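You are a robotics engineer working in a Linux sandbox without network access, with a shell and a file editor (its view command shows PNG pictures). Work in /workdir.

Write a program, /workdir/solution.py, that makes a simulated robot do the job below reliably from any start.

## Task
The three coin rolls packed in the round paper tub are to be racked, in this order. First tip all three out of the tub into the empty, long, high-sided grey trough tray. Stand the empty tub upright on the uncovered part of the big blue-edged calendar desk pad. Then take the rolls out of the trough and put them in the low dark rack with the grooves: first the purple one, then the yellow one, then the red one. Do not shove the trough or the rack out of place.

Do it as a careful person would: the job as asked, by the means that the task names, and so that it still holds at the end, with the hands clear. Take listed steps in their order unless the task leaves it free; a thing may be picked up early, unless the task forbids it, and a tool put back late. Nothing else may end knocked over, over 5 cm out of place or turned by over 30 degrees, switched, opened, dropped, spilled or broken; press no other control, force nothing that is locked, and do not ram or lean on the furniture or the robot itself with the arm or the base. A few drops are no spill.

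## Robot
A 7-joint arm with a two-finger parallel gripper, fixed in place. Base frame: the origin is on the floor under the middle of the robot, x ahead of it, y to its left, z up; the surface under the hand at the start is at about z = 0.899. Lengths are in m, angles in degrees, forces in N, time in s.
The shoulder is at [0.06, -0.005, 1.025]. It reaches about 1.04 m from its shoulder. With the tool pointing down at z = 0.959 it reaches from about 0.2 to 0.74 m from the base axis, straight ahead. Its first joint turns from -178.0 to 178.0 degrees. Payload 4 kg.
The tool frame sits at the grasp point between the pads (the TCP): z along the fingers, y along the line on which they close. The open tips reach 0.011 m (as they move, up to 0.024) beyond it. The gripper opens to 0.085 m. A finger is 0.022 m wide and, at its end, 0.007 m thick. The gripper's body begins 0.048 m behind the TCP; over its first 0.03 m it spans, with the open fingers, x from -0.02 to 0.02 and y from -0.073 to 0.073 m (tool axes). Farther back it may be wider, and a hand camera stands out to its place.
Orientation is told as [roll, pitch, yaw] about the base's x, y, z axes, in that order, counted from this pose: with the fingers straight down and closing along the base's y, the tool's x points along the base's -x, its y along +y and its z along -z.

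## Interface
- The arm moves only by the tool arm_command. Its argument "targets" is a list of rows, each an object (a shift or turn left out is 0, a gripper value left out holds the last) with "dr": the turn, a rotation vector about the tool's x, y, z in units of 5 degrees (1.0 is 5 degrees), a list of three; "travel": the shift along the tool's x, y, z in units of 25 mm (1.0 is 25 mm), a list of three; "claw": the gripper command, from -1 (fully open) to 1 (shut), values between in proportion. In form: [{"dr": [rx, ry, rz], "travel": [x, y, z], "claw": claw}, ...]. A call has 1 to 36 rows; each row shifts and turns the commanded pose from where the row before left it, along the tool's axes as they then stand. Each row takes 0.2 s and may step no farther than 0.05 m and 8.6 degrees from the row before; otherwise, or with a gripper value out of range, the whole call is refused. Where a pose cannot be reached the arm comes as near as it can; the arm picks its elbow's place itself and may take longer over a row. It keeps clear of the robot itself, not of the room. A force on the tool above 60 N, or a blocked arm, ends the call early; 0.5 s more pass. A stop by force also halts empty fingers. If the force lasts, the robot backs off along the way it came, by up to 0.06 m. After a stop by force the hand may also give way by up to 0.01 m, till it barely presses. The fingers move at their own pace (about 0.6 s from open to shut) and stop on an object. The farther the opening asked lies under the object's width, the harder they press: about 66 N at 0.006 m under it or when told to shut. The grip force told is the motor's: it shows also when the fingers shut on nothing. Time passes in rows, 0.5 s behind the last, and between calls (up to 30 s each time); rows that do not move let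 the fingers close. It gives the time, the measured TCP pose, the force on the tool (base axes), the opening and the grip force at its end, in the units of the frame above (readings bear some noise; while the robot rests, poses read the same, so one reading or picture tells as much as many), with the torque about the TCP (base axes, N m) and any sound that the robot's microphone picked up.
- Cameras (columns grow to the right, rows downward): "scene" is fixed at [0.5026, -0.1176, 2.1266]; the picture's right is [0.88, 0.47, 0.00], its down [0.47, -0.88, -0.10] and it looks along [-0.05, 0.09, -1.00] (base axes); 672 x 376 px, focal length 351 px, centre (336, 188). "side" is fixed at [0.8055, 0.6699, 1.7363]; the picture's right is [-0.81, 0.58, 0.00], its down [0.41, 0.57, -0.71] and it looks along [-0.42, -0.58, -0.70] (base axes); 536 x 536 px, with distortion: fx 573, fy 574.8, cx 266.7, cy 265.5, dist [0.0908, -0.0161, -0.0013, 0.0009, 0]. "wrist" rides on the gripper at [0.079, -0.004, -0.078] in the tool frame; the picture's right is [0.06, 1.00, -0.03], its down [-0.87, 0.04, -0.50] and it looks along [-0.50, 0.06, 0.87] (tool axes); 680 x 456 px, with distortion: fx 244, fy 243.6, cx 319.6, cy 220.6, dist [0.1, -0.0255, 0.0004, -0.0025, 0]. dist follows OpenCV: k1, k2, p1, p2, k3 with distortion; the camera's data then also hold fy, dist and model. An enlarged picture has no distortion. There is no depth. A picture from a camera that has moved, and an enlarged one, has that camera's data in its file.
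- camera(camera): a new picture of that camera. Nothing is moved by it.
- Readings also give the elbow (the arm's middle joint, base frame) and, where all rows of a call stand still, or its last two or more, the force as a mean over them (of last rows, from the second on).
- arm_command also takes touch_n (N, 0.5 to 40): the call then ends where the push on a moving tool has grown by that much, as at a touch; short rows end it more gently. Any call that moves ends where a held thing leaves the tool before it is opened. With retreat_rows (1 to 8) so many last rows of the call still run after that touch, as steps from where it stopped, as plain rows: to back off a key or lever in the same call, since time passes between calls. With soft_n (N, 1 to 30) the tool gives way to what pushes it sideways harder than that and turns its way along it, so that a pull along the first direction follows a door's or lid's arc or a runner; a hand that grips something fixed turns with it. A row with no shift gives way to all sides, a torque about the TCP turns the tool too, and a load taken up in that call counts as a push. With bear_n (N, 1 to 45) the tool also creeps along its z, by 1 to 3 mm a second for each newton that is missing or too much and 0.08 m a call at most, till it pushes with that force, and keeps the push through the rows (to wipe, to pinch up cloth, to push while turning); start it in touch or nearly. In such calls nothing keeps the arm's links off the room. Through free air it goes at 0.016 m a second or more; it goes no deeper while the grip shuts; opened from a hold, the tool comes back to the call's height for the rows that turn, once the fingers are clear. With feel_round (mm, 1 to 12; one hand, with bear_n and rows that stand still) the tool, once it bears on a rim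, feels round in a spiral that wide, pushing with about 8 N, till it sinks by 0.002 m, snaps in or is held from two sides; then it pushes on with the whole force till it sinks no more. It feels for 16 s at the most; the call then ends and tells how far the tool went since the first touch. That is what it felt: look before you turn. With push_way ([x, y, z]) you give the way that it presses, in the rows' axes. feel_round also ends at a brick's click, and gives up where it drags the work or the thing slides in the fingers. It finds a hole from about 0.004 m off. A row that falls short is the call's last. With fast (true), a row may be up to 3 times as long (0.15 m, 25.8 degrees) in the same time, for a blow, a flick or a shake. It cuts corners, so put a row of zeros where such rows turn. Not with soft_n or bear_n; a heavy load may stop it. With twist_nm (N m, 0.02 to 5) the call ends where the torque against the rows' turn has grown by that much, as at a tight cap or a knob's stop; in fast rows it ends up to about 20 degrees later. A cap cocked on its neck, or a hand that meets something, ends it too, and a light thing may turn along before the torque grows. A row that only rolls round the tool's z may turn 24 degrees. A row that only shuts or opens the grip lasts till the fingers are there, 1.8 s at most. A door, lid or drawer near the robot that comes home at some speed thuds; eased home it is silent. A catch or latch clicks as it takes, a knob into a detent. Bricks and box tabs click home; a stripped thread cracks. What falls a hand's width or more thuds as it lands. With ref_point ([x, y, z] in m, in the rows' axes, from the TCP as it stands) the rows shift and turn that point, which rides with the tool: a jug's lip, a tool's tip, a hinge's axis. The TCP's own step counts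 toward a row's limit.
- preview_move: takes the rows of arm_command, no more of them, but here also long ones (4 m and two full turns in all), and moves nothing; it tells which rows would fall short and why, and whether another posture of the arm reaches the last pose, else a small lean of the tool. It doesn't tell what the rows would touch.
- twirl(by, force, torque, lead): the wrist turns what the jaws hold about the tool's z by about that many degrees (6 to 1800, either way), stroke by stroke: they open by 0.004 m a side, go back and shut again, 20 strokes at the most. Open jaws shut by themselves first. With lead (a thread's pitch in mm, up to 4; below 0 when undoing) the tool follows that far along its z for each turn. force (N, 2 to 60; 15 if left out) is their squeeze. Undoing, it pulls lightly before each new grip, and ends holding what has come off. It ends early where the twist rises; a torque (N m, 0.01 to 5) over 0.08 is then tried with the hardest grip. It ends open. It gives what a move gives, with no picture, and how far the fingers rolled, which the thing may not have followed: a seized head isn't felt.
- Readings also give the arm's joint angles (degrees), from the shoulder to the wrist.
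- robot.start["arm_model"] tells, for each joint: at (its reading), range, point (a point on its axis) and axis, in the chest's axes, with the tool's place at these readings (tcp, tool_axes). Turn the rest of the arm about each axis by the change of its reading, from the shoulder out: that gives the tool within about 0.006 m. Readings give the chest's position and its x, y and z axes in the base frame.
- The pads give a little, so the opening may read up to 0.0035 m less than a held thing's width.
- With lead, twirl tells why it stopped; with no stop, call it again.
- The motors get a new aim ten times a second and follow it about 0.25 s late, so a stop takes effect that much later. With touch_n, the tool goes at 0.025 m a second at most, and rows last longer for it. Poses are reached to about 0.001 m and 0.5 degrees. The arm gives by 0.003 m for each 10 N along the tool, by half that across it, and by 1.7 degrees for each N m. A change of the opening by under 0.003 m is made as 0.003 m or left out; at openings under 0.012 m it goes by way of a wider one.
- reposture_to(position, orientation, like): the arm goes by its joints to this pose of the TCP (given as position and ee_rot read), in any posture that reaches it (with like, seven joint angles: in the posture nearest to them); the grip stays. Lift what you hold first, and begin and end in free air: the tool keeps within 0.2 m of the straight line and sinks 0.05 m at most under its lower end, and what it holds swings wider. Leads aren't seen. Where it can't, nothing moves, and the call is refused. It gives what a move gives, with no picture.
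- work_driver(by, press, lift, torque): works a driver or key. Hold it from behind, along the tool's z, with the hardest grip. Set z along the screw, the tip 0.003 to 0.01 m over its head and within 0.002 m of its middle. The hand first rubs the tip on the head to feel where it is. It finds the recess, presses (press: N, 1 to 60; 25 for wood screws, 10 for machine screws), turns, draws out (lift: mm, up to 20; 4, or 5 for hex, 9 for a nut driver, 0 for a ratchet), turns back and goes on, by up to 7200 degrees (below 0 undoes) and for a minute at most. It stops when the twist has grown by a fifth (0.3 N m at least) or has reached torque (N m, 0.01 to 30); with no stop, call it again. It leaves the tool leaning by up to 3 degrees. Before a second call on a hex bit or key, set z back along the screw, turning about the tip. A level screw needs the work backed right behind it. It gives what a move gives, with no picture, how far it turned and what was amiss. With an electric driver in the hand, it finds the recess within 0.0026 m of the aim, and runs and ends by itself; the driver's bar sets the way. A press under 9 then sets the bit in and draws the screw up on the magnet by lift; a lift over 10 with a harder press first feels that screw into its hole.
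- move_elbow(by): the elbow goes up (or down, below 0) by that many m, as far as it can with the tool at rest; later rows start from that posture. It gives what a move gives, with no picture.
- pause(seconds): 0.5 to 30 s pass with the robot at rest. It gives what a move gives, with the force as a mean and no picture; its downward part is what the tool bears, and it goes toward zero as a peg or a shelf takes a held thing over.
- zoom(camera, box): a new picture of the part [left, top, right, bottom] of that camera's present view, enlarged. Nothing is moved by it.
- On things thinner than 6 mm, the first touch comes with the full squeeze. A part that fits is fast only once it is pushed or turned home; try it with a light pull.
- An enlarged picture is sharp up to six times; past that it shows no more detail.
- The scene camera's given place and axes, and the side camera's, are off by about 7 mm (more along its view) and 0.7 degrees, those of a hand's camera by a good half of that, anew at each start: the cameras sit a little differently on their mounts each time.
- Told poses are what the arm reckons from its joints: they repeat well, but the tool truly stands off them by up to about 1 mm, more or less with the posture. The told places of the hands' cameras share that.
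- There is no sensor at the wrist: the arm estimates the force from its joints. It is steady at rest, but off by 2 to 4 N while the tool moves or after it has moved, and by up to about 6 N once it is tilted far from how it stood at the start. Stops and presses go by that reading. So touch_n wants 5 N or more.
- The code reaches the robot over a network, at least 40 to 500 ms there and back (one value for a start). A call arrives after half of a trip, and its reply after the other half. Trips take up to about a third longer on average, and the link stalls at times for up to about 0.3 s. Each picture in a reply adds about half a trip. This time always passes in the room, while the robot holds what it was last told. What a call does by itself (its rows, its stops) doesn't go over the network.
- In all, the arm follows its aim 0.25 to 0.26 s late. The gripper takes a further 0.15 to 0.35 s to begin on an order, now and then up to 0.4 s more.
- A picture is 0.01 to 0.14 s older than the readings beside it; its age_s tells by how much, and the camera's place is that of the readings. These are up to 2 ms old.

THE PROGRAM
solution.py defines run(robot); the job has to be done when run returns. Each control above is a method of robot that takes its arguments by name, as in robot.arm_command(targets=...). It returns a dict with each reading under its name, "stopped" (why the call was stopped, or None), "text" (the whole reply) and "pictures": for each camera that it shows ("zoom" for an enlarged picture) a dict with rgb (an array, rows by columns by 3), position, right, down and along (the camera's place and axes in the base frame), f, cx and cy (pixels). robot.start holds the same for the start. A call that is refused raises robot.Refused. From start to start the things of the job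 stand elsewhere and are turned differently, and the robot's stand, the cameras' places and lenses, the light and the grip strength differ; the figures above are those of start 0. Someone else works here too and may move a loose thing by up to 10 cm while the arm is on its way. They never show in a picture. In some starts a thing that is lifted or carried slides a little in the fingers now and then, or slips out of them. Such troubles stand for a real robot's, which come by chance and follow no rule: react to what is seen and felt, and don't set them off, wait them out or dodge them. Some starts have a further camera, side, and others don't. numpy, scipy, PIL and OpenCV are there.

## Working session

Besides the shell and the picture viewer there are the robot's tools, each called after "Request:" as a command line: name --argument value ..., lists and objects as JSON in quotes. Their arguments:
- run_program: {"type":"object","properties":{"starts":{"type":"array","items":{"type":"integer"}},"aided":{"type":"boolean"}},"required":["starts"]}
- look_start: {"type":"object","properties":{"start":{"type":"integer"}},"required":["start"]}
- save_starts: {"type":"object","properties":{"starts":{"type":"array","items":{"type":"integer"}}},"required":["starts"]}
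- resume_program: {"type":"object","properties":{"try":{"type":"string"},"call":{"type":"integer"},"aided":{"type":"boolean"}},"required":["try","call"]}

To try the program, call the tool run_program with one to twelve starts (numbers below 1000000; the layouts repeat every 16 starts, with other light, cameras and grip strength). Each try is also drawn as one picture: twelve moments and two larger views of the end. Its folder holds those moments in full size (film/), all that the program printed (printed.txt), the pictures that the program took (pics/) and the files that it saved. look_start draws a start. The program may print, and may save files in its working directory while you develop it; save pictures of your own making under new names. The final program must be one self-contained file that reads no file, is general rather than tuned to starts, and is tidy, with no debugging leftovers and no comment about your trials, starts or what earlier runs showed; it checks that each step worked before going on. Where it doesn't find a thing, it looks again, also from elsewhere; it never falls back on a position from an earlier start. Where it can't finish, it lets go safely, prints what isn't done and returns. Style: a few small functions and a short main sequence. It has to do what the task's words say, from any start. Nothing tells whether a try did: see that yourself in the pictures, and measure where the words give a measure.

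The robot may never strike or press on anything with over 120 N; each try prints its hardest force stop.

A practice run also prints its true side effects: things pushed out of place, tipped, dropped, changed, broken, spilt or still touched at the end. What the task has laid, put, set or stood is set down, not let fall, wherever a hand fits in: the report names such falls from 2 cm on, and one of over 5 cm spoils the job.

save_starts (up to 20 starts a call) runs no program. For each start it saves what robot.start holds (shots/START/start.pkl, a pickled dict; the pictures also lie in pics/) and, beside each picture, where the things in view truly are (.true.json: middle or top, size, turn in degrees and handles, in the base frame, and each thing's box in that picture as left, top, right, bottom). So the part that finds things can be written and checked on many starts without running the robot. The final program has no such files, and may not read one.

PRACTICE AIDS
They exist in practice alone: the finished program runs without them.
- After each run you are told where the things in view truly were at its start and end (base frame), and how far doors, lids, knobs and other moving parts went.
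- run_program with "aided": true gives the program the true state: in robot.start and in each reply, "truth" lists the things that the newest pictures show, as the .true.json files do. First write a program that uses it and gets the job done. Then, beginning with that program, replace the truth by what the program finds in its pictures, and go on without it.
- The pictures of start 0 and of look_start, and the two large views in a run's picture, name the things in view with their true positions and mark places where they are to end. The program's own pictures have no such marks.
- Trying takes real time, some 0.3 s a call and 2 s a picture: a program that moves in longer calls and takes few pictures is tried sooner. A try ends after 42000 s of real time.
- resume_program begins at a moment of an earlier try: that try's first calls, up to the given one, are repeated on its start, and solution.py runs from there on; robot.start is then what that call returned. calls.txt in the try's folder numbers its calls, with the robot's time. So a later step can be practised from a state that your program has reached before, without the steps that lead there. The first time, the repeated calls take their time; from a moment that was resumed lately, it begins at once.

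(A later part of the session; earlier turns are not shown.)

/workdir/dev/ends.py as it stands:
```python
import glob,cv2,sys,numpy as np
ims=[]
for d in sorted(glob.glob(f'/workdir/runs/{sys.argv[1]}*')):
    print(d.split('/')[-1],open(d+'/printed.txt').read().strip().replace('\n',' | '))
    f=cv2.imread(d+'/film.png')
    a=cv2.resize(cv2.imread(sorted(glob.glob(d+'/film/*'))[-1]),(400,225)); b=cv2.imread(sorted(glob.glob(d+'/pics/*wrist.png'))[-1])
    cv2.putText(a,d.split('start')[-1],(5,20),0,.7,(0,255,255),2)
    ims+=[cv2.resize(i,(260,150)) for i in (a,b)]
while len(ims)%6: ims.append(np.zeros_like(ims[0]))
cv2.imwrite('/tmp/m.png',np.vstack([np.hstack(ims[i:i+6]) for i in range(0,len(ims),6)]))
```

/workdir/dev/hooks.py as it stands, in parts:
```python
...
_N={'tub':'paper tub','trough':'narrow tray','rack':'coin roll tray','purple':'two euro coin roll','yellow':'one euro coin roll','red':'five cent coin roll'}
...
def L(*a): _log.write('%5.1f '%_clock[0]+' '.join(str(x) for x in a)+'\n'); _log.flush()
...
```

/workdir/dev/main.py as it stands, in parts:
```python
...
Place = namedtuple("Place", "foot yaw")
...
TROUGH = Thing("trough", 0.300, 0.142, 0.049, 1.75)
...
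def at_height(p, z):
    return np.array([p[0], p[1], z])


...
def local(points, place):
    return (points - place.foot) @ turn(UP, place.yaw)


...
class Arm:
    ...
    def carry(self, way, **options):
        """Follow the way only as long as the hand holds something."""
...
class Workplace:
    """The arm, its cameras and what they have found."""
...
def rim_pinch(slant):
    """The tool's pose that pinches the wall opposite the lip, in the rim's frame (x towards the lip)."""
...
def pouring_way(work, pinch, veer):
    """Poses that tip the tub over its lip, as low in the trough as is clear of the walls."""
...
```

Request:
run_program --starts '[50004,50005,50006,50007,70010,70012,70014,90001,90002,90011,90013,90009]'

```text
start 50004: the program ran to its end; ended at 253 s after 180 calls; force stops 0; side effects: none; picture: runs/045_start50004/film.png
truly, at the start (base frame, m): paper tub middle [0.503, 0.128, 0.943], turned -79.0 degrees; narrow tray middle [0.47, -0.11, 0.932], turned -2.0 degrees; desk pad top [0.502, 0.314, 0.911], turned -90.0 degrees; two euro coin roll middle [0.517, 0.13, 0.925], turned 102.0 degrees; coin roll tray middle [0.421, -0.557, 0.917], turned -78.0 degrees; one euro coin roll middle [0.49, 0.125, 0.924], turned 101.0 degrees; five cent coin roll middle [0.501, 0.127, 0.943], turned 101.0 degrees; pay out key middle [0.633, 0.08, 0.941], slid to -0.0 (shut 0.0, open 0.002); ok key middle [0.633, 0.028, 0.941], slid to -0.0 (shut 0.0, open 0.002); player card middle [0.608, -0.077, 0.956], turned -91.0 degrees; plus five key middle [0.671, 0.08, 0.941], slid to -0.0 (shut 0.0, open 0.002); plus ten key middle [0.671, 0.028, 0.941], slid to -0.0 (shut 0.0, open 0.002); player card middle [0.644, -0.078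, 0.956], turned -91.0 degrees
truly, at the end (base frame, m): paper tub middle [0.509, 0.318, 0.946], turned -134.0 degrees; narrow tray middle [0.47, -0.11, 0.932], turned -2.0 degrees; desk pad top [0.502, 0.314, 0.911], turned -90.0 degrees; two euro coin roll middle [0.408, -0.501, 0.925], turned 13.0 degrees; coin roll tray middle [0.421, -0.557, 0.917], turned -78.0 degrees; one euro coin roll middle [0.416, -0.533, 0.924], turned 12.0 degrees; five cent coin roll middle [0.426, -0.577, 0.923], turned 13.0 degrees; receipt pad middle [0.627, -0.545, 0.911], turned -64.0 degrees; bell button middle [0.615, -0.761, 0.968], slid to -0.0 (shut 0.0, open 0.005); desk bell middle [0.615, -0.761, 0.933], turned -90.0 degrees; ten euro banknote middle [0.636, -0.345, 0.913], its own corners [[0.573, -0.38, 0.912], [0.7, -0.377, 0.912], [0.698, -0.31, 0.912], [0.571, -0.313, 0.912]], 100% lying open; plus key middle [0.604, -0.278, 0.927], slid to -0.0 (shut 0.0, open 0.002); minus key middle [0.63, -0.278, 0.927], slid to -0.0 (shut 0.0, open 0.002); equals key middle [0.604, -0.25, 0.927], slid to -0.0 (shut 0.0, open 0.002); rubber stamp middle [0.76, -0.656, 0.947], turned -82.0 degrees; times key middle [0.656, -0.278, 0.927], slid to -0.0 (shut 0.0, open 0.002)
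truly, parts that move: pay out key slides from 0 (shut) to 2 (open) mm: -0 at the start, -0 to -0 on the way, -0 at the end; ok key slides from 0 (shut) to 2 (open) mm: -0 at the start, -0 to -0 on the way, -0 at the end; plus five key slides from 0 (shut) to 2 (open) mm: -0 at the start, -0 to -0 on the way, -0 at the end; plus ten key slides from 0 (shut) to 2 (open) mm: -0 at the start, -0 to -0 on the way, -0 at the end; zero key slides from 0 (shut) to 2 (open) mm: -0 at the start, -0 to -0 on the way, -0 at the end; comma key slides from 0 (shut) to 2 (open) mm: -0 at the start, -0 to -0 on the way, -0 at the end; one key slides from 0 (shut) to 2 (open) mm: -0 at the start, -0 to -0 on the way, -0 at the end; equals key slides from 0 (shut) to 2 (open) mm: -0 at the start, -0 to -0 on the way, -0 at the end

start 50005: the program ran to its end; ended at 305 s after 202 calls; force stops 0; side effects: none; picture: runs/045_start50005/film.png
truly, at the start (base frame, m): paper tub middle [0.499, 0.175, 0.93], turned -83.0 degrees; narrow tray middle [0.398, -0.088, 0.92], turned -177.0 degrees; desk pad top [0.501, 0.358, 0.898], turned -93.0 degrees; two euro coin roll middle [0.513, 0.173, 0.912], turned 95.0 degrees; coin roll tray middle [0.405, -0.419, 0.904], turned -102.0 degrees; one euro coin roll middle [0.486, 0.173, 0.911], turned 97.0 degrees; five cent coin roll middle [0.495, 0.177, 0.932], turned 90.0 degrees; pay out key middle [0.62, 0.117, 0.929], slid to -0.0 (shut 0.0, open 0.002); ok key middle [0.617, 0.065, 0.929], slid to -0.0 (shut 0.0, open 0.002); plus five key middle [0.658, 0.115, 0.929], slid to -0.0 (shut 0.0, open 0.002)
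truly, at the end (base frame, m): paper tub middle [0.539, 0.37, 0.933], turned -113.0 degrees; narrow tray middle [0.398, -0.088, 0.92], turned -177.0 degrees; desk pad top [0.501, 0.358, 0.898], turned -93.0 degrees; two euro coin roll middle [0.409, -0.396, 0.913], turned -12.0 degrees; coin roll tray middle [0.405, -0.419, 0.904], turned -102.0 degrees; one euro coin roll middle [0.403, -0.432, 0.912], turned -12.0 degrees; five cent coin roll middle [0.416, -0.365, 0.911], turned -12.0 degrees; plus key middle [0.557, -0.229, 0.915], slid to -0.0 (shut 0.0, open 0.002); ten euro banknote middle [0.6, -0.307, 0.9], its own corners [[0.535, -0.339, 0.9], [0.662, -0.342, 0.9], [0.664, -0.275, 0.9], [0.537, -0.272, 0.9]], 100% lying open; minus key middle [0.583, -0.232, 0.915], slid to -0.0 (shut 0.0, open 0.002); equals key middle [0.56, -0.201, 0.915], slid to -0.0 (shut 0.0, open 0.002); three key middle [0.586, -0.204, 0.915], slid to -0.0 (shut 0.0, open 0.002); times key middle [0.609, -0.235, 0.915], slid to -0.0 (shut 0.0, open 0.002); comma key middle [0.563, -0.173, 0.915], slid to -0.0 (shut 0.0, open 0.002); receipt pad middle [0.593, -0.6, 0.898], turned -139.0 degrees; six key middle [0.612, -0.207, 0.915], slid to -0.0 (shut 0.0, open 0.002)
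truly, parts that move: pay out key slides from 0 (shut) to 2 (open) mm: -0 at the start, -0 to -0 on the way, -0 at the end; ok key slides from 0 (shut) to 2 (open) mm: -0 at the start, -0 to -0 on the way, -0 at the end; plus five key slides from 0 (shut) to 2 (open) mm: -0 at the start, -0 to -0 on the way, -0 at the end; plus ten key slides from 0 (shut) to 2 (open) mm: -0 at the start, -0 to -0 on the way, -0 at the end; zero key slides from 0 (shut) to 2 (open) mm: -0 at the start, -0 to -0 on the way, -0 at the end; comma key slides from 0 (shut) to 2 (open) mm: -0 at the start, -0 to -0 on the way, -0 at the end; equals key slides from 0 (shut) to 2 (open) mm: -0 at the start, -0 to -0 on the way, -0 at the end; plus key slides from 0 (shut) to 2 (open) mm: -0 at the start, -0 to -0 on the way, -0 at the end
What the hand held slipped out at 71 s.

start 50006: the program ran to its end; ended at 248 s after 177 calls; force stops 0; side effects: none; picture: runs/045_start50006/film.png
truly, at the start (base frame, m): paper tub middle [0.524, 0.119, 0.935], turned -86.0 degrees; narrow tray middle [0.345, -0.193, 0.925], turned -16.0 degrees; desk pad top [0.54, 0.303, 0.903], turned -97.0 degrees; two euro coin roll middle [0.538, 0.12, 0.917], turned 94.0 degrees; coin roll tray middle [0.381, -0.562, 0.909], turned 98.0 degrees; one euro coin roll middle [0.51, 0.118, 0.916], turned 94.0 degrees; five cent coin roll middle [0.522, 0.119, 0.935], turned -86.0 degrees; equals key middle [0.556, -0.266, 0.92], slid to -0.0 (shut 0.0, open 0.002); plus key middle [0.553, -0.294, 0.92], slid to -0.0 (shut 0.0, open 0.002); comma key middle [0.558, -0.238, 0.92], slid to -0.0 (shut 0.0, open 0.002); zero key middle [0.561, -0.21, 0.92], slid to -0.0 (shut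 0.0, open 0.002); three key middle [0.582, -0.269, 0.92], slid to -0.0 (shut 0.0, open 0.002); minus key middle [0.579, -0.296, 0.92], slid to -0.0 (shut 0.0, open 0.002); two key middle [0.584, -0.241, 0.92], slid to -0.0 (shut 0.0, open 0.002); one key middle [0.587, -0.213, 0.92], slid to -0.0 (shut 0.0, open 0.002); six key middle [0.608, -0.271, 0.92], slid to -0.0 (shut 0.0, open 0.002)
truly, at the end (base frame, m): paper tub middle [0.591, 0.324, 0.938], turned -126.0 degrees; narrow tray middle [0.346, -0.194, 0.925], turned -16.0 degrees; desk pad top [0.54, 0.303, 0.903], turned -97.0 degrees; two euro coin roll middle [0.381, -0.541, 0.918], turned 8.0 degrees; coin roll tray middle [0.382, -0.562, 0.909], turned 98.0 degrees; one euro coin roll middle [0.384, -0.576, 0.917], turned 8.0 degrees; five cent coin roll middle [0.375, -0.506, 0.916], turned -172.0 degrees; receipt pad middle [0.575, -0.588, 0.903], turned -141.0 degrees; bell button middle [0.524, -0.778, 0.96], slid to -0.0 (shut 0.0, open 0.005); desk bell middle [0.524, -0.778, 0.926], turned -97.0 degrees; ten euro banknote middle [0.594, -0.368, 0.905], its own corners [[0.528, -0.395, 0.905], [0.654, -0.407, 0.905], [0.661, -0.341, 0.905], [0.534, -0.328, 0.905]], 100% lying open; plus key middle [0.553, -0.294, 0.92], slid to -0.0 (shut 0.0, open 0.002); minus key middle [0.579, -0.296, 0.92], slid to -0.0 (shut 0.0, open 0.002); rubber stamp middle [0.681, -0.692, 0.939], turned -89.0 degrees; equals key middle [0.556, -0.266, 0.92], slid to -0.0 (shut 0.0, open 0.002); times key middle [0.605, -0.299, 0.92], slid to -0.0 (shut 0.0, open 0.002)
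truly, parts that move: equals key slides from 0 (shut) to 2 (open) mm: -0 at the start, -0 to -0 on the way, -0 at the end; plus key slides from 0 (shut) to 2 (open) mm: -0 at the start, -0 to -0 on the way, -0 at the end; comma key slides from 0 (shut) to 2 (open) mm: -0 at the start, -0 to -0 on the way, -0 at the end; zero key slides from 0 (shut) to 2 (open) mm: -0 at the start, -0 to -0 on the way, -0 at the end; three key slides from 0 (shut) to 2 (open) mm: -0 at the start, -0 to -0 on the way, -0 at the end; minus key slides from 0 (shut) to 2 (open) mm: -0 at the start, -0 to -0 on the way, -0 at the end; two key slides from 0 (shut) to 2 (open) mm: -0 at the start, -0 to -0 on the way, -0 at the end; one key slides from 0 (shut) to 2 (open) mm: -0 at the start, -0 to -0 on the way, -0 at the end

start 50007: the program ran to its end; ended at 416 s after 242 calls; force stops 0; side effects: none; picture: runs/045_start50007/film.png
truly, at the start (base frame, m): paper tub middle [0.477, 0.179, 0.929], turned -84.0 degrees; narrow tray middle [0.393, -0.056, 0.919], turned 8.0 degrees; desk pad top [0.452, 0.367, 0.898], turned -83.0 degrees; two euro coin roll middle [0.491, 0.181, 0.911], turned -84.0 degrees; coin roll tray middle [0.511, -0.576, 0.904], turned -85.0 degrees; one euro coin roll middle [0.461, 0.176, 0.91], turned 95.0 degrees; five cent coin roll middle [0.474, 0.179, 0.929], turned -85.0 degrees; player card middle [0.57, -0.027, 0.942], turned -77.0 degrees; player card middle [0.605, -0.019, 0.942], turned -77.0 degrees; ok key middle [0.615, 0.098, 0.928], slid to -0.0 (shut 0.0, open 0.002); pay out key middle [0.609, 0.15, 0.928], slid to -0.0 (shut 0.0, open 0.002); player card middle [0.64, -0.011, 0.942], turned -77.0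 degrees; plus ten key middle [0.653, 0.103, 0.928], slid to -0.0 (shut 0.0, open 0.002); plus five key middle [0.647, 0.154, 0.928], slid to -0.0 (shut 0.0, open 0.002); card rack middle [0.638, -0.011, 0.908], turned -77.0 degrees; player card middle [0.675, -0.003, 0.942], turned -77.0 degrees
truly, at the end (base frame, m): paper tub middle [0.462, 0.388, 0.932], turned -122.0 degrees; narrow tray middle [0.393, -0.056, 0.919], turned 8.0 degrees; desk pad top [0.452, 0.367, 0.898], turned -83.0 degrees; two euro coin roll middle [0.508, -0.522, 0.912], turned -175.0 degrees; coin roll tray middle [0.511, -0.576, 0.904], turned -85.0 degrees; one euro coin roll middle [0.508, -0.564, 0.911], turned 5.0 degrees; five cent coin roll middle [0.502, -0.485, 0.91], turned -175.0 degrees; bell button middle [0.688, -0.688, 0.954], slid to -0.0 (shut 0.0, open 0.005); desk bell middle [0.688, -0.688, 0.92], turned -83.0 degrees; receipt pad middle [0.696, -0.478, 0.898], turned -113.0 degrees; rubber stamp middle [0.82, -0.567, 0.934], turned -75.0 degrees; ink pad middle [0.818, -0.683, 0.903], turned -83.0 degrees; ten euro banknote middle [0.661, -0.272, 0.899], its own corners [[0.603, -0.314, 0.899], [0.728, -0.296, 0.899], [0.719, -0.23, 0.899], [0.593, -0.248, 0.899]], 100% lying open; plus key middle [0.602, -0.209, 0.914], slid to -0.0 (shut 0.0, open 0.002); minus key middle [0.628, -0.205, 0.914], slid to -0.0 (shut 0.0, open 0.002); equals key middle [0.598, -0.182, 0.914], slid to -0.0 (shut 0.0, open 0.002)
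truly, parts that move: ok key slides from 0 (shut) to 2 (open) mm: -0 at the start, -0 to -0 on the way, -0 at the end; pay out key slides from 0 (shut) to 2 (open) mm: -0 at the start, -0 to -0 on the way, -0 at the end; plus ten key slides from 0 (shut) to 2 (open) mm: -0 at the start, -0 to -0 on the way, -0 at the end; plus five key slides from 0 (shut) to 2 (open) mm: -0 at the start, -0 to -0 on the way, -0 at the end; zero key slides from 0 (shut) to 2 (open) mm: -0 at the start, -0 to -0 on the way, -0 at the end; comma key slides from 0 (shut) to 2 (open) mm: -0 at the start, -0 to -0 on the way, -0 at the end; one key slides from 0 (shut) to 2 (open) mm: -0 at the start, -0 to -0 on the way, -0 at the end; equals key slides from 0 (shut) to 2 (open) mm: -0 at the start, -0 to -0 on the way, -0 at the end
What the hand held slipped out at 257 s.
What the hand held slipped out at 365 s.

start 70010: the program ran to its end; ended at 372 s after 204 calls; force stops 0; side effects: none; picture: runs/045_start70010/film.png
truly, at the start (base frame, m): paper tub middle [0.452, 0.166, 0.943], turned -73.0 degrees; narrow tray middle [0.393, -0.018, 0.933], turned 100.0 degrees; desk pad top [0.446, 0.344, 0.912], turned -85.0 degrees; two euro coin roll middle [0.465, 0.17, 0.925], turned 107.0 degrees; coin roll tray middle [0.486, -0.384, 0.918], turned -81.0 degrees; one euro coin roll middle [0.438, 0.161, 0.924], turned 107.0 degrees; five cent coin roll middle [0.449, 0.165, 0.943], turned -73.0 degrees; mug middle [0.318, 0.598, 0.953], turned 134.0 degrees; desk pad middle [0.47, 0.522, 0.91], turned -85.0 degrees; tally sheet middle [0.286, 0.601, 0.912], its own corners [[0.226, 0.669, 0.912], [0.242, 0.522, 0.912], [0.347, 0.533, 0.912],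 [0.33, 0.681, 0.912]], 100% lying open
truly, at the end (base frame, m): paper tub middle [0.463, 0.373, 0.946], turned -127.0 degrees; narrow tray middle [0.393, -0.021, 0.933], turned 100.0 degrees; desk pad top [0.446, 0.344, 0.912], turned -85.0 degrees; two euro coin roll middle [0.484, -0.366, 0.926], turned 9.0 degrees; coin roll tray middle [0.486, -0.384, 0.918], turned -81.0 degrees; one euro coin roll middle [0.491, -0.4, 0.925], turned 9.0 degrees; five cent coin roll middle [0.478, -0.331, 0.924], turned -171.0 degrees; ten euro banknote middle [0.642, -0.299, 0.913], its own corners [[0.583, -0.34, 0.913], [0.709, -0.325, 0.913], [0.701, -0.259, 0.913], [0.575, -0.274, 0.913]], 100% lying open; plus key middle [0.615, -0.232, 0.928], slid to -0.0 (shut 0.0, open 0.002); equals key middle [0.612, -0.204, 0.928], slid to -0.0 (shut 0.0, open 0.002); minus key middle [0.641, -0.229, 0.928], slid to -0.0 (shut 0.0, open 0.002); comma key middle [0.609, -0.177, 0.928], slid to -0.0 (shut 0.0, open 0.002); three key middle [0.638, -0.201, 0.928], slid to -0.0 (shut 0.0, open 0.002); times key middle [0.667, -0.226, 0.928], slid to -0.0 (shut 0.0, open 0.002); two key middle [0.635, -0.174, 0.928], slid to -0.0 (shut 0.0, open 0.002); zero key middle [0.605, -0.149, 0.928], slid to -0.0 (shut 0.0, open 0.002)
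truly, parts that move: pay out key slides from 0 (shut) to 2 (open) mm: -0 at the start, -0 to -0 on the way, -0 at the end; plus five key slides from 0 (shut) to 2 (open) mm: -0 at the start, -0 to -0 on the way, -0 at the end; ok key slides from 0 (shut) to 2 (open) mm: -0 at the start, -0 to -0 on the way, -0 at the end; plus ten key slides from 0 (shut) to 2 (open) mm: -0 at the start, -0 to -0 on the way, -0 at the end; zero key slides from 0 (shut) to 2 (open) mm: -0 at the start, -0 to -0 on the way, -0 at the end; comma key slides from 0 (shut) to 2 (open) mm: -0 at the start, -0 to -0 on the way, -0 at the end; one key slides from 0 (shut) to 2 (open) mm: -0 at the start, -0 to -0 on the way, -0 at the end; plus key slides from 0 (shut) to 2 (open) mm: -0 at the start, -0 to -0 on the way, -0 at the end
What the hand held slipped out at 257 s.

start 70012: the program ran to its end; ended at 284 s after 177 calls; force stops 0; side effects: none; picture: runs/045_start70012/film.png
truly, at the start (base frame, m): paper tub middle [0.495, 0.183, 0.935], turned -68.0 degrees; narrow tray middle [0.42, -0.083, 0.925], turned 91.0 degrees; desk pad top [0.482, 0.368, 0.903], turned -86.0 degrees; two euro coin roll middle [0.508, 0.189, 0.917], turned 112.0 degrees; coin roll tray middle [0.503, -0.555, 0.909], turned -75.0 degrees; one euro coin roll middle [0.479, 0.176, 0.916], turned 108.0 degrees; five cent coin roll middle [0.493, 0.173, 0.937], turned 129.0 degrees; player card middle [0.621, -0.009, 0.948], turned -91.0 degrees; ok key middle [0.633, 0.091, 0.934], slid to -0.0 (shut 0.0, open 0.002); player card middle [0.657, -0.01, 0.948], turned -91.0 degrees; pay out key middle [0.629, 0.143, 0.934], slid to -0.0 (shut 0.0, open 0.002); plus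 ten key middle [0.671, 0.094, 0.934], slid to -0.0 (shut 0.0, open 0.002); plus five key middle [0.667, 0.146, 0.934], slid to -0.0 (shut 0.0, open 0.002); player card middle [0.693, -0.011, 0.948], turned -91.0 degrees; zero key middle [0.618, -0.132, 0.92], slid to -0.0 (shut 0.0, open 0.002); comma key middle [0.62, -0.16, 0.92], slid to -0.0 (shut 0.0, open 0.002)
truly, at the end (base frame, m): paper tub middle [0.487, 0.387, 0.938], turned -133.0 degrees; narrow tray middle [0.417, -0.106, 0.925], turned 91.0 degrees; desk pad top [0.482, 0.368, 0.903], turned -86.0 degrees; two euro coin roll middle [0.491, -0.496, 0.917], turned 15.0 degrees; coin roll tray middle [0.504, -0.556, 0.909], turned -75.0 degrees; one euro coin roll middle [0.499, -0.541, 0.916], turned 15.0 degrees; five cent coin roll middle [0.481, -0.467, 0.915], turned 15.0 degrees; receipt pad middle [0.686, -0.547, 0.903], turned -62.0 degrees; desk bell middle [0.668, -0.697, 0.926], turned -86.0 degrees; rubber stamp middle [0.806, -0.583, 0.939], turned -78.0 degrees; ten euro banknote middle [0.66, -0.281, 0.905], its own corners [[0.6, -0.32, 0.904], [0.727, -0.308, 0.904], [0.72, -0.242, 0.904], [0.594, -0.253, 0.904]], 100% lying open; ink pad middle [0.798, -0.699, 0.908], turned -86.0 degrees; plus key middle [0.624, -0.216, 0.92], slid to -0.0 (shut 0.0, open 0.002); minus key middle [0.65, -0.214, 0.92], slid to -0.0 (shut 0.0, open 0.002); banknote tray middle [0.733, -0.276, 0.907], turned -86.0 degrees; equals key middle [0.622, -0.188, 0.92], slid to -0.0 (shut 0.0, open 0.002)
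truly, parts that move: ok key slides from 0 (shut) to 2 (open) mm: -0 at the start, -0 to -0 on the way, -0 at the end; pay out key slides from 0 (shut) to 2 (open) mm: -0 at the start, -0 to -0 on the way, -0 at the end; plus ten key slides from 0 (shut) to 2 (open) mm: -0 at the start, -0 to -0 on the way, -0 at the end; plus five key slides from 0 (shut) to 2 (open) mm: -0 at the start, -0 to -0 on the way, -0 at the end; zero key slides from 0 (shut) to 2 (open) mm: -0 at the start, -0 to -0 on the way, -0 at the end; comma key slides from 0 (shut) to 2 (open) mm: -0 at the start, -0 to -0 on the way, -0 at the end; one key slides from 0 (shut) to 2 (open) mm: -0 at the start, -0 to -0 on the way, -0 at the end; equals key slides from 0 (shut) to 2 (open) mm: -0 at the start, -0 to -0 on the way, -0 at the end

start 70014: the program ran to its end; ended at 333 s after 220 calls; force stops 0; side effects: none; picture: runs/045_start70014/film.png
truly, at the start (base frame, m): paper tub middle [0.499, 0.083, 0.934], turned -85.0 degrees; narrow tray middle [0.394, -0.066, 0.924], turned 65.0 degrees; desk pad top [0.506, 0.265, 0.902], turned -96.0 degrees; two euro coin roll middle [0.513, 0.084, 0.916], turned 95.0 degrees; coin roll tray middle [0.321, -0.401, 0.908], turned 91.0 degrees; one euro coin roll middle [0.486, 0.082, 0.915], turned 95.0 degrees; five cent coin roll middle [0.497, 0.082, 0.934], turned -85.0 degrees; pay out key middle [0.614, 0.018, 0.933], slid to -0.0 (shut 0.0, open 0.002); desk pad middle [0.564, 0.435, 0.901], turned -96.0 degrees; mug middle [0.43, 0.538, 0.944], turned 123.0 degrees; plus five key middle [0.652, 0.015, 0.933], slid to -0.0 (shut 0.0, open 0.002); ok key middle [0.609, -0.033, 0.933], slid to -0.0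 (shut 0.0, open 0.002); tally sheet middle [0.4, 0.548, 0.903], its own corners [[0.354, 0.626, 0.903], [0.341, 0.478, 0.903], [0.446, 0.47, 0.903], [0.458, 0.617, 0.903]], 100% lying open; plus ten key middle [0.646, -0.037, 0.933], slid to -0.0 (shut 0.0, open 0.002)
truly, at the end (base frame, m): paper tub middle [0.516, 0.282, 0.937], turned -138.0 degrees; narrow tray middle [0.389, -0.076, 0.924], turned 65.0 degrees; desk pad top [0.506, 0.265, 0.902], turned -96.0 degrees; two euro coin roll middle [0.321, -0.382, 0.917], turned 0.0 degrees; coin roll tray middle [0.321, -0.401, 0.908], turned 91.0 degrees; one euro coin roll middle [0.322, -0.419, 0.916], turned 1.0 degrees; five cent coin roll middle [0.321, -0.35, 0.915], turned -179.0 degrees; plus key middle [0.549, -0.335, 0.919], slid to -0.0 (shut 0.0, open 0.002); equals key middle [0.552, -0.307, 0.919], slid to -0.0 (shut 0.0, open 0.002); comma key middle [0.555, -0.279, 0.919], slid to -0.0 (shut 0.0, open 0.002); ten euro banknote middle [0.574, -0.405, 0.904], its own corners [[0.508, -0.433, 0.904], [0.635, -0.443, 0.904], [0.64, -0.376, 0.904], [0.513, -0.367, 0.904]], 100% lying open; minus key middle [0.575, -0.337, 0.919], slid to -0.0 (shut 0.0, open 0.002); three key middle [0.578, -0.31, 0.919], slid to -0.0 (shut 0.0, open 0.002); zero key middle [0.557, -0.251, 0.919], slid to -0.0 (shut 0.0, open 0.002); two key middle [0.58, -0.282, 0.919], slid to -0.0 (shut 0.0, open 0.002); receipt pad middle [0.501, -0.631, 0.902], turned -117.0 degrees
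truly, parts that move: pay out key slides from 0 (shut) to 2 (open) mm: -0 at the start, -0 to -0 on the way, -0 at the end; plus five key slides from 0 (shut) to 2 (open) mm: -0 at the start, -0 to -0 on the way, -0 at the end; ok key slides from 0 (shut) to 2 (open) mm: -0 at the start, -0 to -0 on the way, -0 at the end; plus ten key slides from 0 (shut) to 2 (open) mm: -0 at the start, -0 to -0 on the way, -0 at the end; zero key slides from 0 (shut) to 2 (open) mm: -0 at the start, -0 to -0 on the way, -0 at the end; comma key slides from 0 (shut) to 2 (open) mm: -0 at the start, -0 to -0 on the way, -0 at the end; one key slides from 0 (shut) to 2 (open) mm: -0 at the start, -0 to -0 on the way, -0 at the end; equals key slides from 0 (shut) to 2 (open) mm: -0 at the start, -0 to -0 on the way, -0 at the end

start 90001: the program ran to its end; ended at 301 s after 177 calls; force stops 0; side effects: none; picture: runs/045_start90001/film.png
truly, at the start (base frame, m): paper tub middle [0.531, 0.15, 0.933], turned -77.0 degrees; narrow tray middle [0.468, -0.068, 0.922], turned -7.0 degrees; desk pad top [0.536, 0.336, 0.901], turned -94.0 degrees; two euro coin roll middle [0.545, 0.153, 0.915], turned 103.0 degrees; coin roll tray middle [0.393, -0.59, 0.907], turned 98.0 degrees; one euro coin roll middle [0.519, 0.147, 0.914], turned 103.0 degrees; five cent coin roll middle [0.53, 0.15, 0.933], turned -77.0 degrees; plus key middle [0.593, -0.262, 0.917], slid to -0.0 (shut 0.0, open 0.002); equals key middle [0.595, -0.234, 0.917], slid to -0.0 (shut 0.0, open 0.002); comma key middle [0.597, -0.206, 0.917], slid to -0.0 (shut 0.0, open 0.002); zero key middle [0.599, -0.179, 0.917], slid to -0.0 (shut 0.0, open 0.002); player card middle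 [0.601, -0.083, 0.946], turned -88.0 degrees; minus key middle [0.619, -0.264, 0.917], slid to -0.0 (shut 0.0, open 0.002); three key middle [0.621, -0.236, 0.917], slid to -0.0 (shut 0.0, open 0.002); two key middle [0.623, -0.208, 0.917], slid to -0.0 (shut 0.0, open 0.002); one key middle [0.625, -0.181, 0.917], slid to -0.0 (shut 0.0, open 0.002)
truly, at the end (base frame, m): paper tub middle [0.544, 0.356, 0.936], turned -132.0 degrees; narrow tray middle [0.468, -0.07, 0.922], turned -8.0 degrees; desk pad top [0.536, 0.336, 0.901], turned -94.0 degrees; two euro coin roll middle [0.386, -0.535, 0.915], turned 8.0 degrees; coin roll tray middle [0.394, -0.591, 0.907], turned 98.0 degrees; one euro coin roll middle [0.389, -0.573, 0.914], turned 8.0 degrees; five cent coin roll middle [0.381, -0.496, 0.913], turned -172.0 degrees; desk bell middle [0.567, -0.745, 0.923], turned -94.0 degrees; receipt pad middle [0.607, -0.565, 0.901], turned -109.0 degrees; rubber stamp middle [0.72, -0.651, 0.937], turned -86.0 degrees; ink pad middle [0.696, -0.765, 0.906], turned -94.0 degrees; ten euro banknote middle [0.619, -0.332, 0.903], its own corners [[0.554, -0.362, 0.902], [0.681, -0.368, 0.902], [0.685, -0.301, 0.902], [0.558, -0.295, 0.902]], 100% lying open; plus key middle [0.593, -0.262, 0.917], slid to -0.0 (shut 0.0, open 0.002); minus key middle [0.619, -0.264, 0.917], slid to -0.0 (shut 0.0, open 0.002)
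truly, parts that move: plus key slides from 0 (shut) to 2 (open) mm: -0 at the start, -0 to -0 on the way, -0 at the end; equals key slides from 0 (shut) to 2 (open) mm: -0 at the start, -0 to -0 on the way, -0 at the end; comma key slides from 0 (shut) to 2 (open) mm: -0 at the start, -0 to -0 on the way, -0 at the end; zero key slides from 0 (shut) to 2 (open) mm: -0 at the start, -0 to -0 on the way, -0 at the end; minus key slides from 0 (shut) to 2 (open) mm: -0 at the start, -0 to -0 on the way, -0 at the end; three key slides from 0 (shut) to 2 (open) mm: -0 at the start, -0 to -0 on the way, -0 at the end; two key slides from 0 (shut) to 2 (open) mm: -0 at the start, -0 to -0 on the way, -0 at the end; one key slides from 0 (shut) to 2 (open) mm: -0 at the start, -0 to -0 on the way, -0 at the end

start 90002: the program ran to its end; ended at 324 s after 235 calls; force stops 0; side effects: none; picture: runs/045_start90002/film.png
truly, at the start (base frame, m): paper tub middle [0.537, 0.134, 0.925], turned -85.0 degrees; narrow tray middle [0.483, -0.114, 0.914], turned 5.0 degrees; desk pad top [0.545, 0.324, 0.893], turned -89.0 degrees; two euro coin roll middle [0.551, 0.135, 0.907], turned 95.0 degrees; coin roll tray middle [0.496, -0.624, 0.899], turned 108.0 degrees; one euro coin roll middle [0.523, 0.132, 0.906], turned 95.0 degrees; five cent coin roll middle [0.535, 0.133, 0.925], turned -85.0 degrees; plus key middle [0.653, -0.267, 0.909], slid to -0.0 (shut 0.0, open 0.002); equals key middle [0.653, -0.239, 0.909], slid to -0.0 (shut 0.0, open 0.002); comma key middle [0.653, -0.211, 0.909], slid to -0.0 (shut 0.0, open 0.002); player card middle [0.63, -0.094, 0.938], turned -79.0 degrees; zero key middle [0.653, -0.183, 0.909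], slid to -0.0 (shut 0.0, open 0.002); minus key middle [0.679, -0.267, 0.909], slid to -0.0 (shut 0.0, open 0.002); three key middle [0.679, -0.239, 0.909], slid to -0.0 (shut 0.0, open 0.002); two key middle [0.679, -0.211, 0.909], slid to -0.0 (shut 0.0, open 0.002); one key middle [0.679, -0.183, 0.909], slid to -0.0 (shut 0.0, open 0.002)
truly, at the end (base frame, m): paper tub middle [0.581, 0.329, 0.928], turned -133.0 degrees; narrow tray middle [0.483, -0.114, 0.914], turned 5.0 degrees; desk pad top [0.545, 0.324, 0.893], turned -89.0 degrees; two euro coin roll middle [0.478, -0.571, 0.907], turned 18.0 degrees; coin roll tray middle [0.496, -0.624, 0.899], turned 108.0 degrees; one euro coin roll middle [0.467, -0.542, 0.906], turned 18.0 degrees; five cent coin roll middle [0.49, -0.607, 0.905], turned -161.0 degrees; receipt pad middle [0.667, -0.597, 0.893], turned -71.0 degrees; desk bell middle [0.67, -0.75, 0.915], turned -89.0 degrees; rubber stamp middle [0.814, -0.644, 0.929], turned -81.0 degrees; ink pad middle [0.799, -0.759, 0.898], turned -89.0 degrees; ten euro banknote middle [0.686, -0.334, 0.895], its own corners [[0.624, -0.37, 0.894], [0.75, -0.365, 0.894], [0.748, -0.298, 0.894], [0.621, -0.303, 0.894]], 100% lying open; plus key middle [0.653, -0.267, 0.909], slid to -0.0 (shut 0.0, open 0.002); minus key middle [0.679, -0.267, 0.909], slid to -0.0 (shut 0.0, open 0.002)
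truly, parts that move: plus key slides from 0 (shut) to 2 (open) mm: -0 at the start, -0 to -0 on the way, -0 at the end; equals key slides from 0 (shut) to 2 (open) mm: -0 at the start, -0 to -0 on the way, -0 at the end; comma key slides from 0 (shut) to 2 (open) mm: -0 at the start, -0 to -0 on the way, -0 at the end; zero key slides from 0 (shut) to 2 (open) mm: -0 at the start, -0 to -0 on the way, -0 at the end; minus key slides from 0 (shut) to 2 (open) mm: -0 at the start, -0 to -0 on the way, -0 at the end; three key slides from 0 (shut) to 2 (open) mm: -0 at the start, -0 to -0 on the way, -0 at the end; two key slides from 0 (shut) to 2 (open) mm: -0 at the start, -0 to -0 on the way, -0 at the end; one key slides from 0 (shut) to 2 (open) mm: -0 at the start, -0 to -0 on the way, -0 at the end
What the hand held slipped out at 63 s.
What the hand held slipped out at 277 s.

start 90011: the program ran to its end; ended at 301 s after 177 calls; force stops 0; side effects: none; picture: runs/045_start90011/film.png
truly, at the start (base frame, m): paper tub middle [0.509, 0.095, 0.942], turned -101.0 degrees; narrow tray middle [0.469, -0.127, 0.932], turned -10.0 degrees; desk pad top [0.526, 0.286, 0.911], turned -95.0 degrees; two euro coin roll middle [0.523, 0.092, 0.925], turned 79.0 degrees; coin roll tray middle [0.368, -0.459, 0.917], turned -51.0 degrees; one euro coin roll middle [0.495, 0.098, 0.923], turned 79.0 degrees; five cent coin roll middle [0.507, 0.096, 0.942], turned -101.0 degrees; ok key middle [0.634, -0.01, 0.941], slid to -0.0 (shut 0.0, open 0.002); pay out key middle [0.639, 0.042, 0.941], slid to -0.0 (shut 0.0, open 0.002); player card middle [0.608, -0.124, 0.956], turned -95.0 degrees; plus ten key middle [0.672, -0.013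, 0.941], slid to -0.0 (shut 0.0, open 0.002); plus five key middle [0.677, 0.039, 0.941], slid to -0.0 (shut 0.0, open 0.002); player card middle [0.644, -0.127, 0.956], turned -95.0 degrees; player card middle [0.68, -0.13, 0.956], turned -95.0 degrees; zero key middle [0.589, -0.22, 0.927], slid to -0.0 (shut 0.0, open 0.002); card terminal middle [0.704, 0.01, 0.936], turned -95.0 degrees
truly, at the end (base frame, m): paper tub middle [0.556, 0.306, 0.946], turned -136.0 degrees; narrow tray middle [0.469, -0.128, 0.932], turned -10.0 degrees; desk pad top [0.526, 0.286, 0.911], turned -95.0 degrees; two euro coin roll middle [0.357, -0.443, 0.925], turned 40.0 degrees; coin roll tray middle [0.368, -0.459, 0.917], turned -51.0 degrees; one euro coin roll middle [0.38, -0.473, 0.924], turned 39.0 degrees; five cent coin roll middle [0.33, -0.41, 0.923], turned -141.0 degrees; ten euro banknote middle [0.607, -0.382, 0.913], its own corners [[0.542, -0.412, 0.912], [0.668, -0.419, 0.912], [0.672, -0.352, 0.912], [0.545, -0.345, 0.912]], 100% lying open; plus key middle [0.584, -0.304, 0.927], slid to -0.0 (shut 0.0, open 0.002); equals key middle [0.586, -0.276, 0.927], slid to -0.0 (shut 0.0, open 0.002); minus key middle [0.61, -0.306, 0.927], slid to -0.0 (shut 0.0, open 0.002); three key middle [0.612, -0.278, 0.927], slid to -0.0 (shut 0.0, open 0.002); comma key middle [0.588, -0.248, 0.927], slid to -0.0 (shut 0.0, open 0.002); times key middle [0.636, -0.307, 0.927], slid to -0.0 (shut 0.0, open 0.002); receipt pad middle [0.591, -0.609, 0.911], turned -51.0 degrees; two key middle [0.614, -0.25, 0.927], slid to -0.0 (shut 0.0, open 0.002)
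truly, parts that move: ok key slides from 0 (shut) to 2 (open) mm: -0 at the start, -0 to -0 on the way, -0 at the end; pay out key slides from 0 (shut) to 2 (open) mm: -0 at the start, -0 to -0 on the way, -0 at the end; plus ten key slides from 0 (shut) to 2 (open) mm: -0 at the start, -0 to -0 on the way, -0 at the end; plus five key slides from 0 (shut) to 2 (open) mm: -0 at the start, -0 to -0 on the way, -0 at the end; zero key slides from 0 (shut) to 2 (open) mm: -0 at the start, -0 to -0 on the way, -0 at the end; comma key slides from 0 (shut) to 2 (open) mm: -0 at the start, -0 to -0 on the way, -0 at the end; one key slides from 0 (shut) to 2 (open) mm: -0 at the start, -0 to -0 on the way, -0 at the end; equals key slides from 0 (shut) to 2 (open) mm: -0 at the start, -0 to -0 on the way, -0 at the end

start 90013: the program ran to its end; ended at 288 s after 180 calls; force stops 0; side effects: none; picture: runs/045_start90013/film.png
truly, at the start (base frame, m): paper tub middle [0.447, 0.193, 0.931], turned -99.0 degrees; narrow tray middle [0.439, -0.038, 0.921], turned 1.0 degrees; desk pad top [0.442, 0.385, 0.899], turned -87.0 degrees; two euro coin roll middle [0.461, 0.191, 0.913], turned 81.0 degrees; coin roll tray middle [0.444, -0.43, 0.905], turned 80.0 degrees; one euro coin roll middle [0.43, 0.196, 0.912], turned 77.0 degrees; five cent coin roll middle [0.444, 0.193, 0.93], turned -101.0 degrees; mug middle [0.323, 0.643, 0.941], turned 132.0 degrees
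truly, at the end (base frame, m): paper tub middle [0.458, 0.365, 0.934], turned -125.0 degrees; narrow tray middle [0.439, -0.039, 0.921], turned 1.0 degrees; desk pad top [0.442, 0.385, 0.899], turned -87.0 degrees; two euro coin roll middle [0.448, -0.407, 0.913], turned -10.0 degrees; coin roll tray middle [0.444, -0.43, 0.905], turned 80.0 degrees; one euro coin roll middle [0.441, -0.446, 0.913], turned -10.0 degrees; five cent coin roll middle [0.453, -0.375, 0.911], turned 170.0 degrees; ten euro banknote middle [0.616, -0.264, 0.901], its own corners [[0.556, -0.303, 0.901], [0.683, -0.292, 0.901], [0.677, -0.226, 0.901], [0.55, -0.236, 0.901]], 100% lying open; plus key middle [0.581, -0.199, 0.916], slid to -0.0 (shut 0.0, open 0.002); receipt pad middle [0.663, -0.516, 0.899], turned -103.0 degrees; minus key middle [0.607, -0.198, 0.916], slid to -0.0 (shut 0.0, open 0.002); equals key middle [0.579, -0.171, 0.916], slid to -0.0 (shut 0.0, open 0.002); times key middle [0.632, -0.196, 0.916], slid to -0.0 (shut 0.0, open 0.002); three key middle [0.605, -0.17, 0.916], slid to -0.0 (shut 0.0, open 0.002); comma key middle [0.577, -0.144, 0.916], slid to -0.0 (shut 0.0, open 0.002); banknote tray middle [0.689, -0.26, 0.903], turned -87.0 degrees
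truly, parts that move: pay out key slides from 0 (shut) to 2 (open) mm: -0 at the start, -0 to -0 on the way, -0 at the end; plus five key slides from 0 (shut) to 2 (open) mm: -0 at the start, -0 to -0 on the way, -0 at the end; ok key slides from 0 (shut) to 2 (open) mm: -0 at the start, -0 to -0 on the way, -0 at the end; plus ten key slides from 0 (shut) to 2 (open) mm: -0 at the start, -0 to -0 on the way, -0 at the end; zero key slides from 0 (shut) to 2 (open) mm: -0 at the start, -0 to -0 on the way, -0 at the end; comma key slides from 0 (shut) to 2 (open) mm: -0 at the start, -0 to -0 on the way, -0 at the end; one key slides from 0 (shut) to 2 (open) mm: -0 at the start, -0 to -0 on the way, -0 at the end; equals key slides from 0 (shut) to 2 (open) mm: -0 at the start, -0 to -0 on the way, -0 at the end

start 90009: the program ran to its end; ended at 273 s after 203 calls; force stops 0; side effects: none; picture: runs/045_start90009/film.png
truly, at the start (base frame, m): paper tub middle [0.493, 0.175, 0.927], turned -78.0 degrees; narrow tray middle [0.493, -0.052, 0.917], turned 12.0 degrees; desk pad top [0.478, 0.354, 0.895], turned -83.0 degrees; two euro coin roll middle [0.506, 0.178, 0.909], turned 102.0 degrees; coin roll tray middle [0.502, -0.405, 0.901], turned 88.0 degrees; one euro coin roll middle [0.479, 0.172, 0.908], turned 102.0 degrees; five cent coin roll middle [0.491, 0.174, 0.927], turned -78.0 degrees; player card middle [0.641, -0.031, 0.94], turned -83.0 degrees; player card middle [0.676, -0.027, 0.94], turned -83.0 degrees; ok key middle [0.643, 0.086, 0.926], slid to -0.0 (shut 0.0, open 0.002); zero key middle [0.636, -0.129, 0.912], slid to -0.0 (shut 0.0, open 0.002); comma key middle [0.64, -0.157, 0.912], slid to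 -0.0 (shut 0.0, open 0.002); pay out key middle [0.637, 0.138, 0.926], slid to -0.0 (shut 0.0, open 0.002); one key middle [0.662, -0.126, 0.912], slid to -0.0 (shut 0.0, open 0.002); equals key middle [0.643, -0.184, 0.912], slid to -0.0 (shut 0.0, open 0.002); player card middle [0.712, -0.023, 0.94], turned -83.0 degrees
truly, at the end (base frame, m): paper tub middle [0.491, 0.386, 0.93], turned -124.0 degrees; narrow tray middle [0.493, -0.053, 0.917], turned 13.0 degrees; desk pad top [0.478, 0.354, 0.895], turned -83.0 degrees; two euro coin roll middle [0.501, -0.389, 0.91], turned -2.0 degrees; coin roll tray middle [0.502, -0.405, 0.901], turned 88.0 degrees; one euro coin roll middle [0.503, -0.419, 0.909], turned -2.0 degrees; five cent coin roll middle [0.503, -0.348, 0.908], turned 178.0 degrees; plus key middle [0.647, -0.212, 0.912], slid to -0.0 (shut 0.0, open 0.002); ten euro banknote middle [0.692, -0.284, 0.897], its own corners [[0.634, -0.326, 0.897], [0.759, -0.308, 0.897], [0.75, -0.241, 0.897], [0.624, -0.26, 0.897]], 100% lying open; equals key middle [0.643, -0.184, 0.912], slid to -0.0 (shut 0.0, open 0.002); minus key middle [0.673, -0.209, 0.912], slid to -0.0 (shut 0.0, open 0.002); comma key middle [0.64, -0.157, 0.912], slid to -0.0 (shut 0.0, open 0.002); three key middle [0.669, -0.181, 0.912], slid to -0.0 (shut 0.0, open 0.002); times key middle [0.698, -0.206, 0.912], slid to -0.0 (shut 0.0, open 0.002); receipt pad middle [0.693, -0.599, 0.895], turned -89.0 degrees; two key middle [0.665, -0.153, 0.912], slid to -0.0 (shut 0.0, open 0.002)
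truly, parts that move: ok key slides from 0 (shut) to 2 (open) mm: -0 at the start, -0 to -0 on the way, -0 at the end; zero key slides from 0 (shut) to 2 (open) mm: -0 at the start, -0 to -0 on the way, -0 at the end; comma key slides from 0 (shut) to 2 (open) mm: -0 at the start, -0 to -0 on the way, -0 at the end; pay out key slides from 0 (shut) to 2 (open) mm: -0 at the start, -0 to -0 on the way, -0 at the end; one key slides from 0 (shut) to 2 (open) mm: -0 at the start, -0 to -0 on the way, -0 at the end; equals key slides from 0 (shut) to 2 (open) mm: -0 at the start, -0 to -0 on the way, -0 at the end; plus five key slides from 0 (shut) to 2 (open) mm: -0 at the start, -0 to -0 on the way, -0 at the end; plus ten key slides from 0 (shut) to 2 (open) mm: -0 at the start, -0 to -0 on the way, -0 at the end
What the hand held slipped out at 182 s.
```

```bash
cd /workdir; cp solution.py dev/main_v9.py; python dev/ends.py 045; sed -n 48,62p runs/045_start70012/calls.txt; grep -n -B8 -A6 "moved trough" runs/039_start76/log.txt | sed 's/ q \[[^]]*\]//' | cut -c1-130
```

```text
045_start50004 
045_start50005 What the hand held slipped out at 71 s.
045_start50006 
045_start50007 What the hand held slipped out at 257 s. | What the hand held slipped out at 365 s.
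045_start70010 What the hand held slipped out at 257 s.
045_start70012 
045_start70014 
045_start90001 
045_start90002 What the hand held slipped out at 63 s. | What the hand held slipped out at 277 s.
045_start90009 What the hand held slipped out at 182 s.
045_start90011 
045_start90013 
48 82.0 s camera
49 86.7 s arm_command
50 92.1 s arm_command
51 97.1 s arm_command
52 97.2 s camera
53 97.5 s camera
54 100.5 s arm_command
55 101.3 s arm_command
56 103.4 s arm_command
57 104.6 s arm_command
58 105.8 s arm_command
59 105.9 s preview_move
60 106.0 s preview_move
61 107.4 s arm_command
62 116.0 s reposture_to
46- 81.2   #45 arm_co 1 [0.4558, 0.1539, 0.963] w 0.0068 g 32 F [-0.9, 0.2, -1.2] 
47- 83.1     tub in hand [-16.1  45.1  30. ] tilt 0 foot 80
48- 83.1   #46 arm_co 6 [0.4564, 0.1534, 1.0433] w 0.0068 g 32 F [-0.7, 0.0, -5.9] 
49- 88.5     tub in hand [-16.1  45.6  30.4] tilt 1 foot 81
50- 88.5   #47 arm_co 23 [0.4153, 0.0204, 1.0444] w 0.0068 g 31 F [-0.7, -1.0, -4.9] 
51- 88.5   #48 picture 9 wrist
52- 93.4     tub in hand [-15.8  45.6  29.8] tilt 81 foot 38
53- 93.4   #49 arm_co 19 [0.4163, -0.0626, 1.0558] w 0.0068 g 32 F [1.0, 0.3, -6.1] 
54: 99.0     moved trough [0.42, -0.083, 0.925] -> [0.418, -0.092, 0.925] yaw 92.0 tilt 0
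55- 99.0     tub in hand [-15.9  45.5  29.6] tilt 114 foot 90
56- 99.0   #50 arm_co 24 [0.4165, -0.1049, 1.092] w 0.0068 g 31 F [-1.3, 0.4, -2.6] 
57-104.3     tub in hand [-15.6  45.   28.8] tilt 1 foot 80
58-104.3   #51 arm_co 19 [0.4151, 0.0197, 1.0437] w 0.0068 g 31 F [-0.6, -0.4, -0.8] 
59-104.3   #52 picture 10 wrist
60-104.3 E packing None
```

View /tmp/m.png

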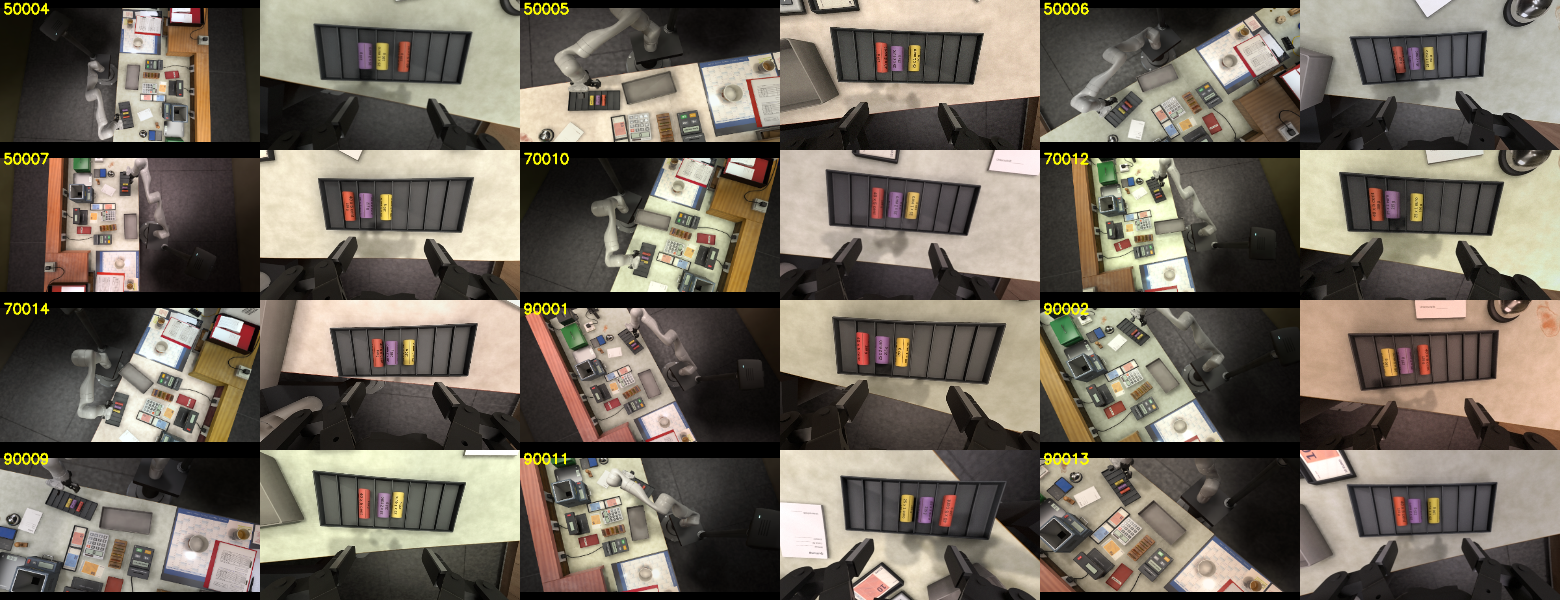

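```bash
cd /workdir/dev; cat > p11.py <<'E'

def _run(robot):
    robot.start=dict(robot.start); robot.start['pictures']={c:robot.camera(camera=c)['pictures'][c] for c in ('scene','wrist')}
    work=Workplace(robot); arm=work.arm; arm.holding=True
    z=work.counter=_T['narrow tray']['foot_top_z'][0]
    tr=work.places[TROUGH]=Place(at_height(_T['narrow tray']['centre'],z),_T['narrow tray']['yaw']+90)
    best=min(((np.abs(pouring_way(work,rim_pinch(s),v)[0][1]-arm.pose[1]).sum(),s,v) for s in (33,41,24) for v in (0,-10)))
    L('P plan',best)
    pour=pouring_way(work,rim_pinch(best[1]),best[2]); work.pinch=rim_pinch(best[1])
    def show():
        robot.camera(camera='scene'); robot.camera(camera='wrist')
        L('P',_T['paper tub']['tilt'],*[(k[:2],np.round(1000*local(np.array(_T[_N[k]]['centre']),tr)).astype(int).tolist()) for k in ('trough','tub','purple','yellow','red')])
    arm.carry(pour[0:5],angle=5); show()
    rows=arm.rows(pour[5:],.008,1.5)
    for i in range(0,len(rows),3):
        robot.arm_command(targets=rows[i:i+3]); show()
E
cat main.py hooks.py p11.py > ../solution.py
```

```text
(no output)
```

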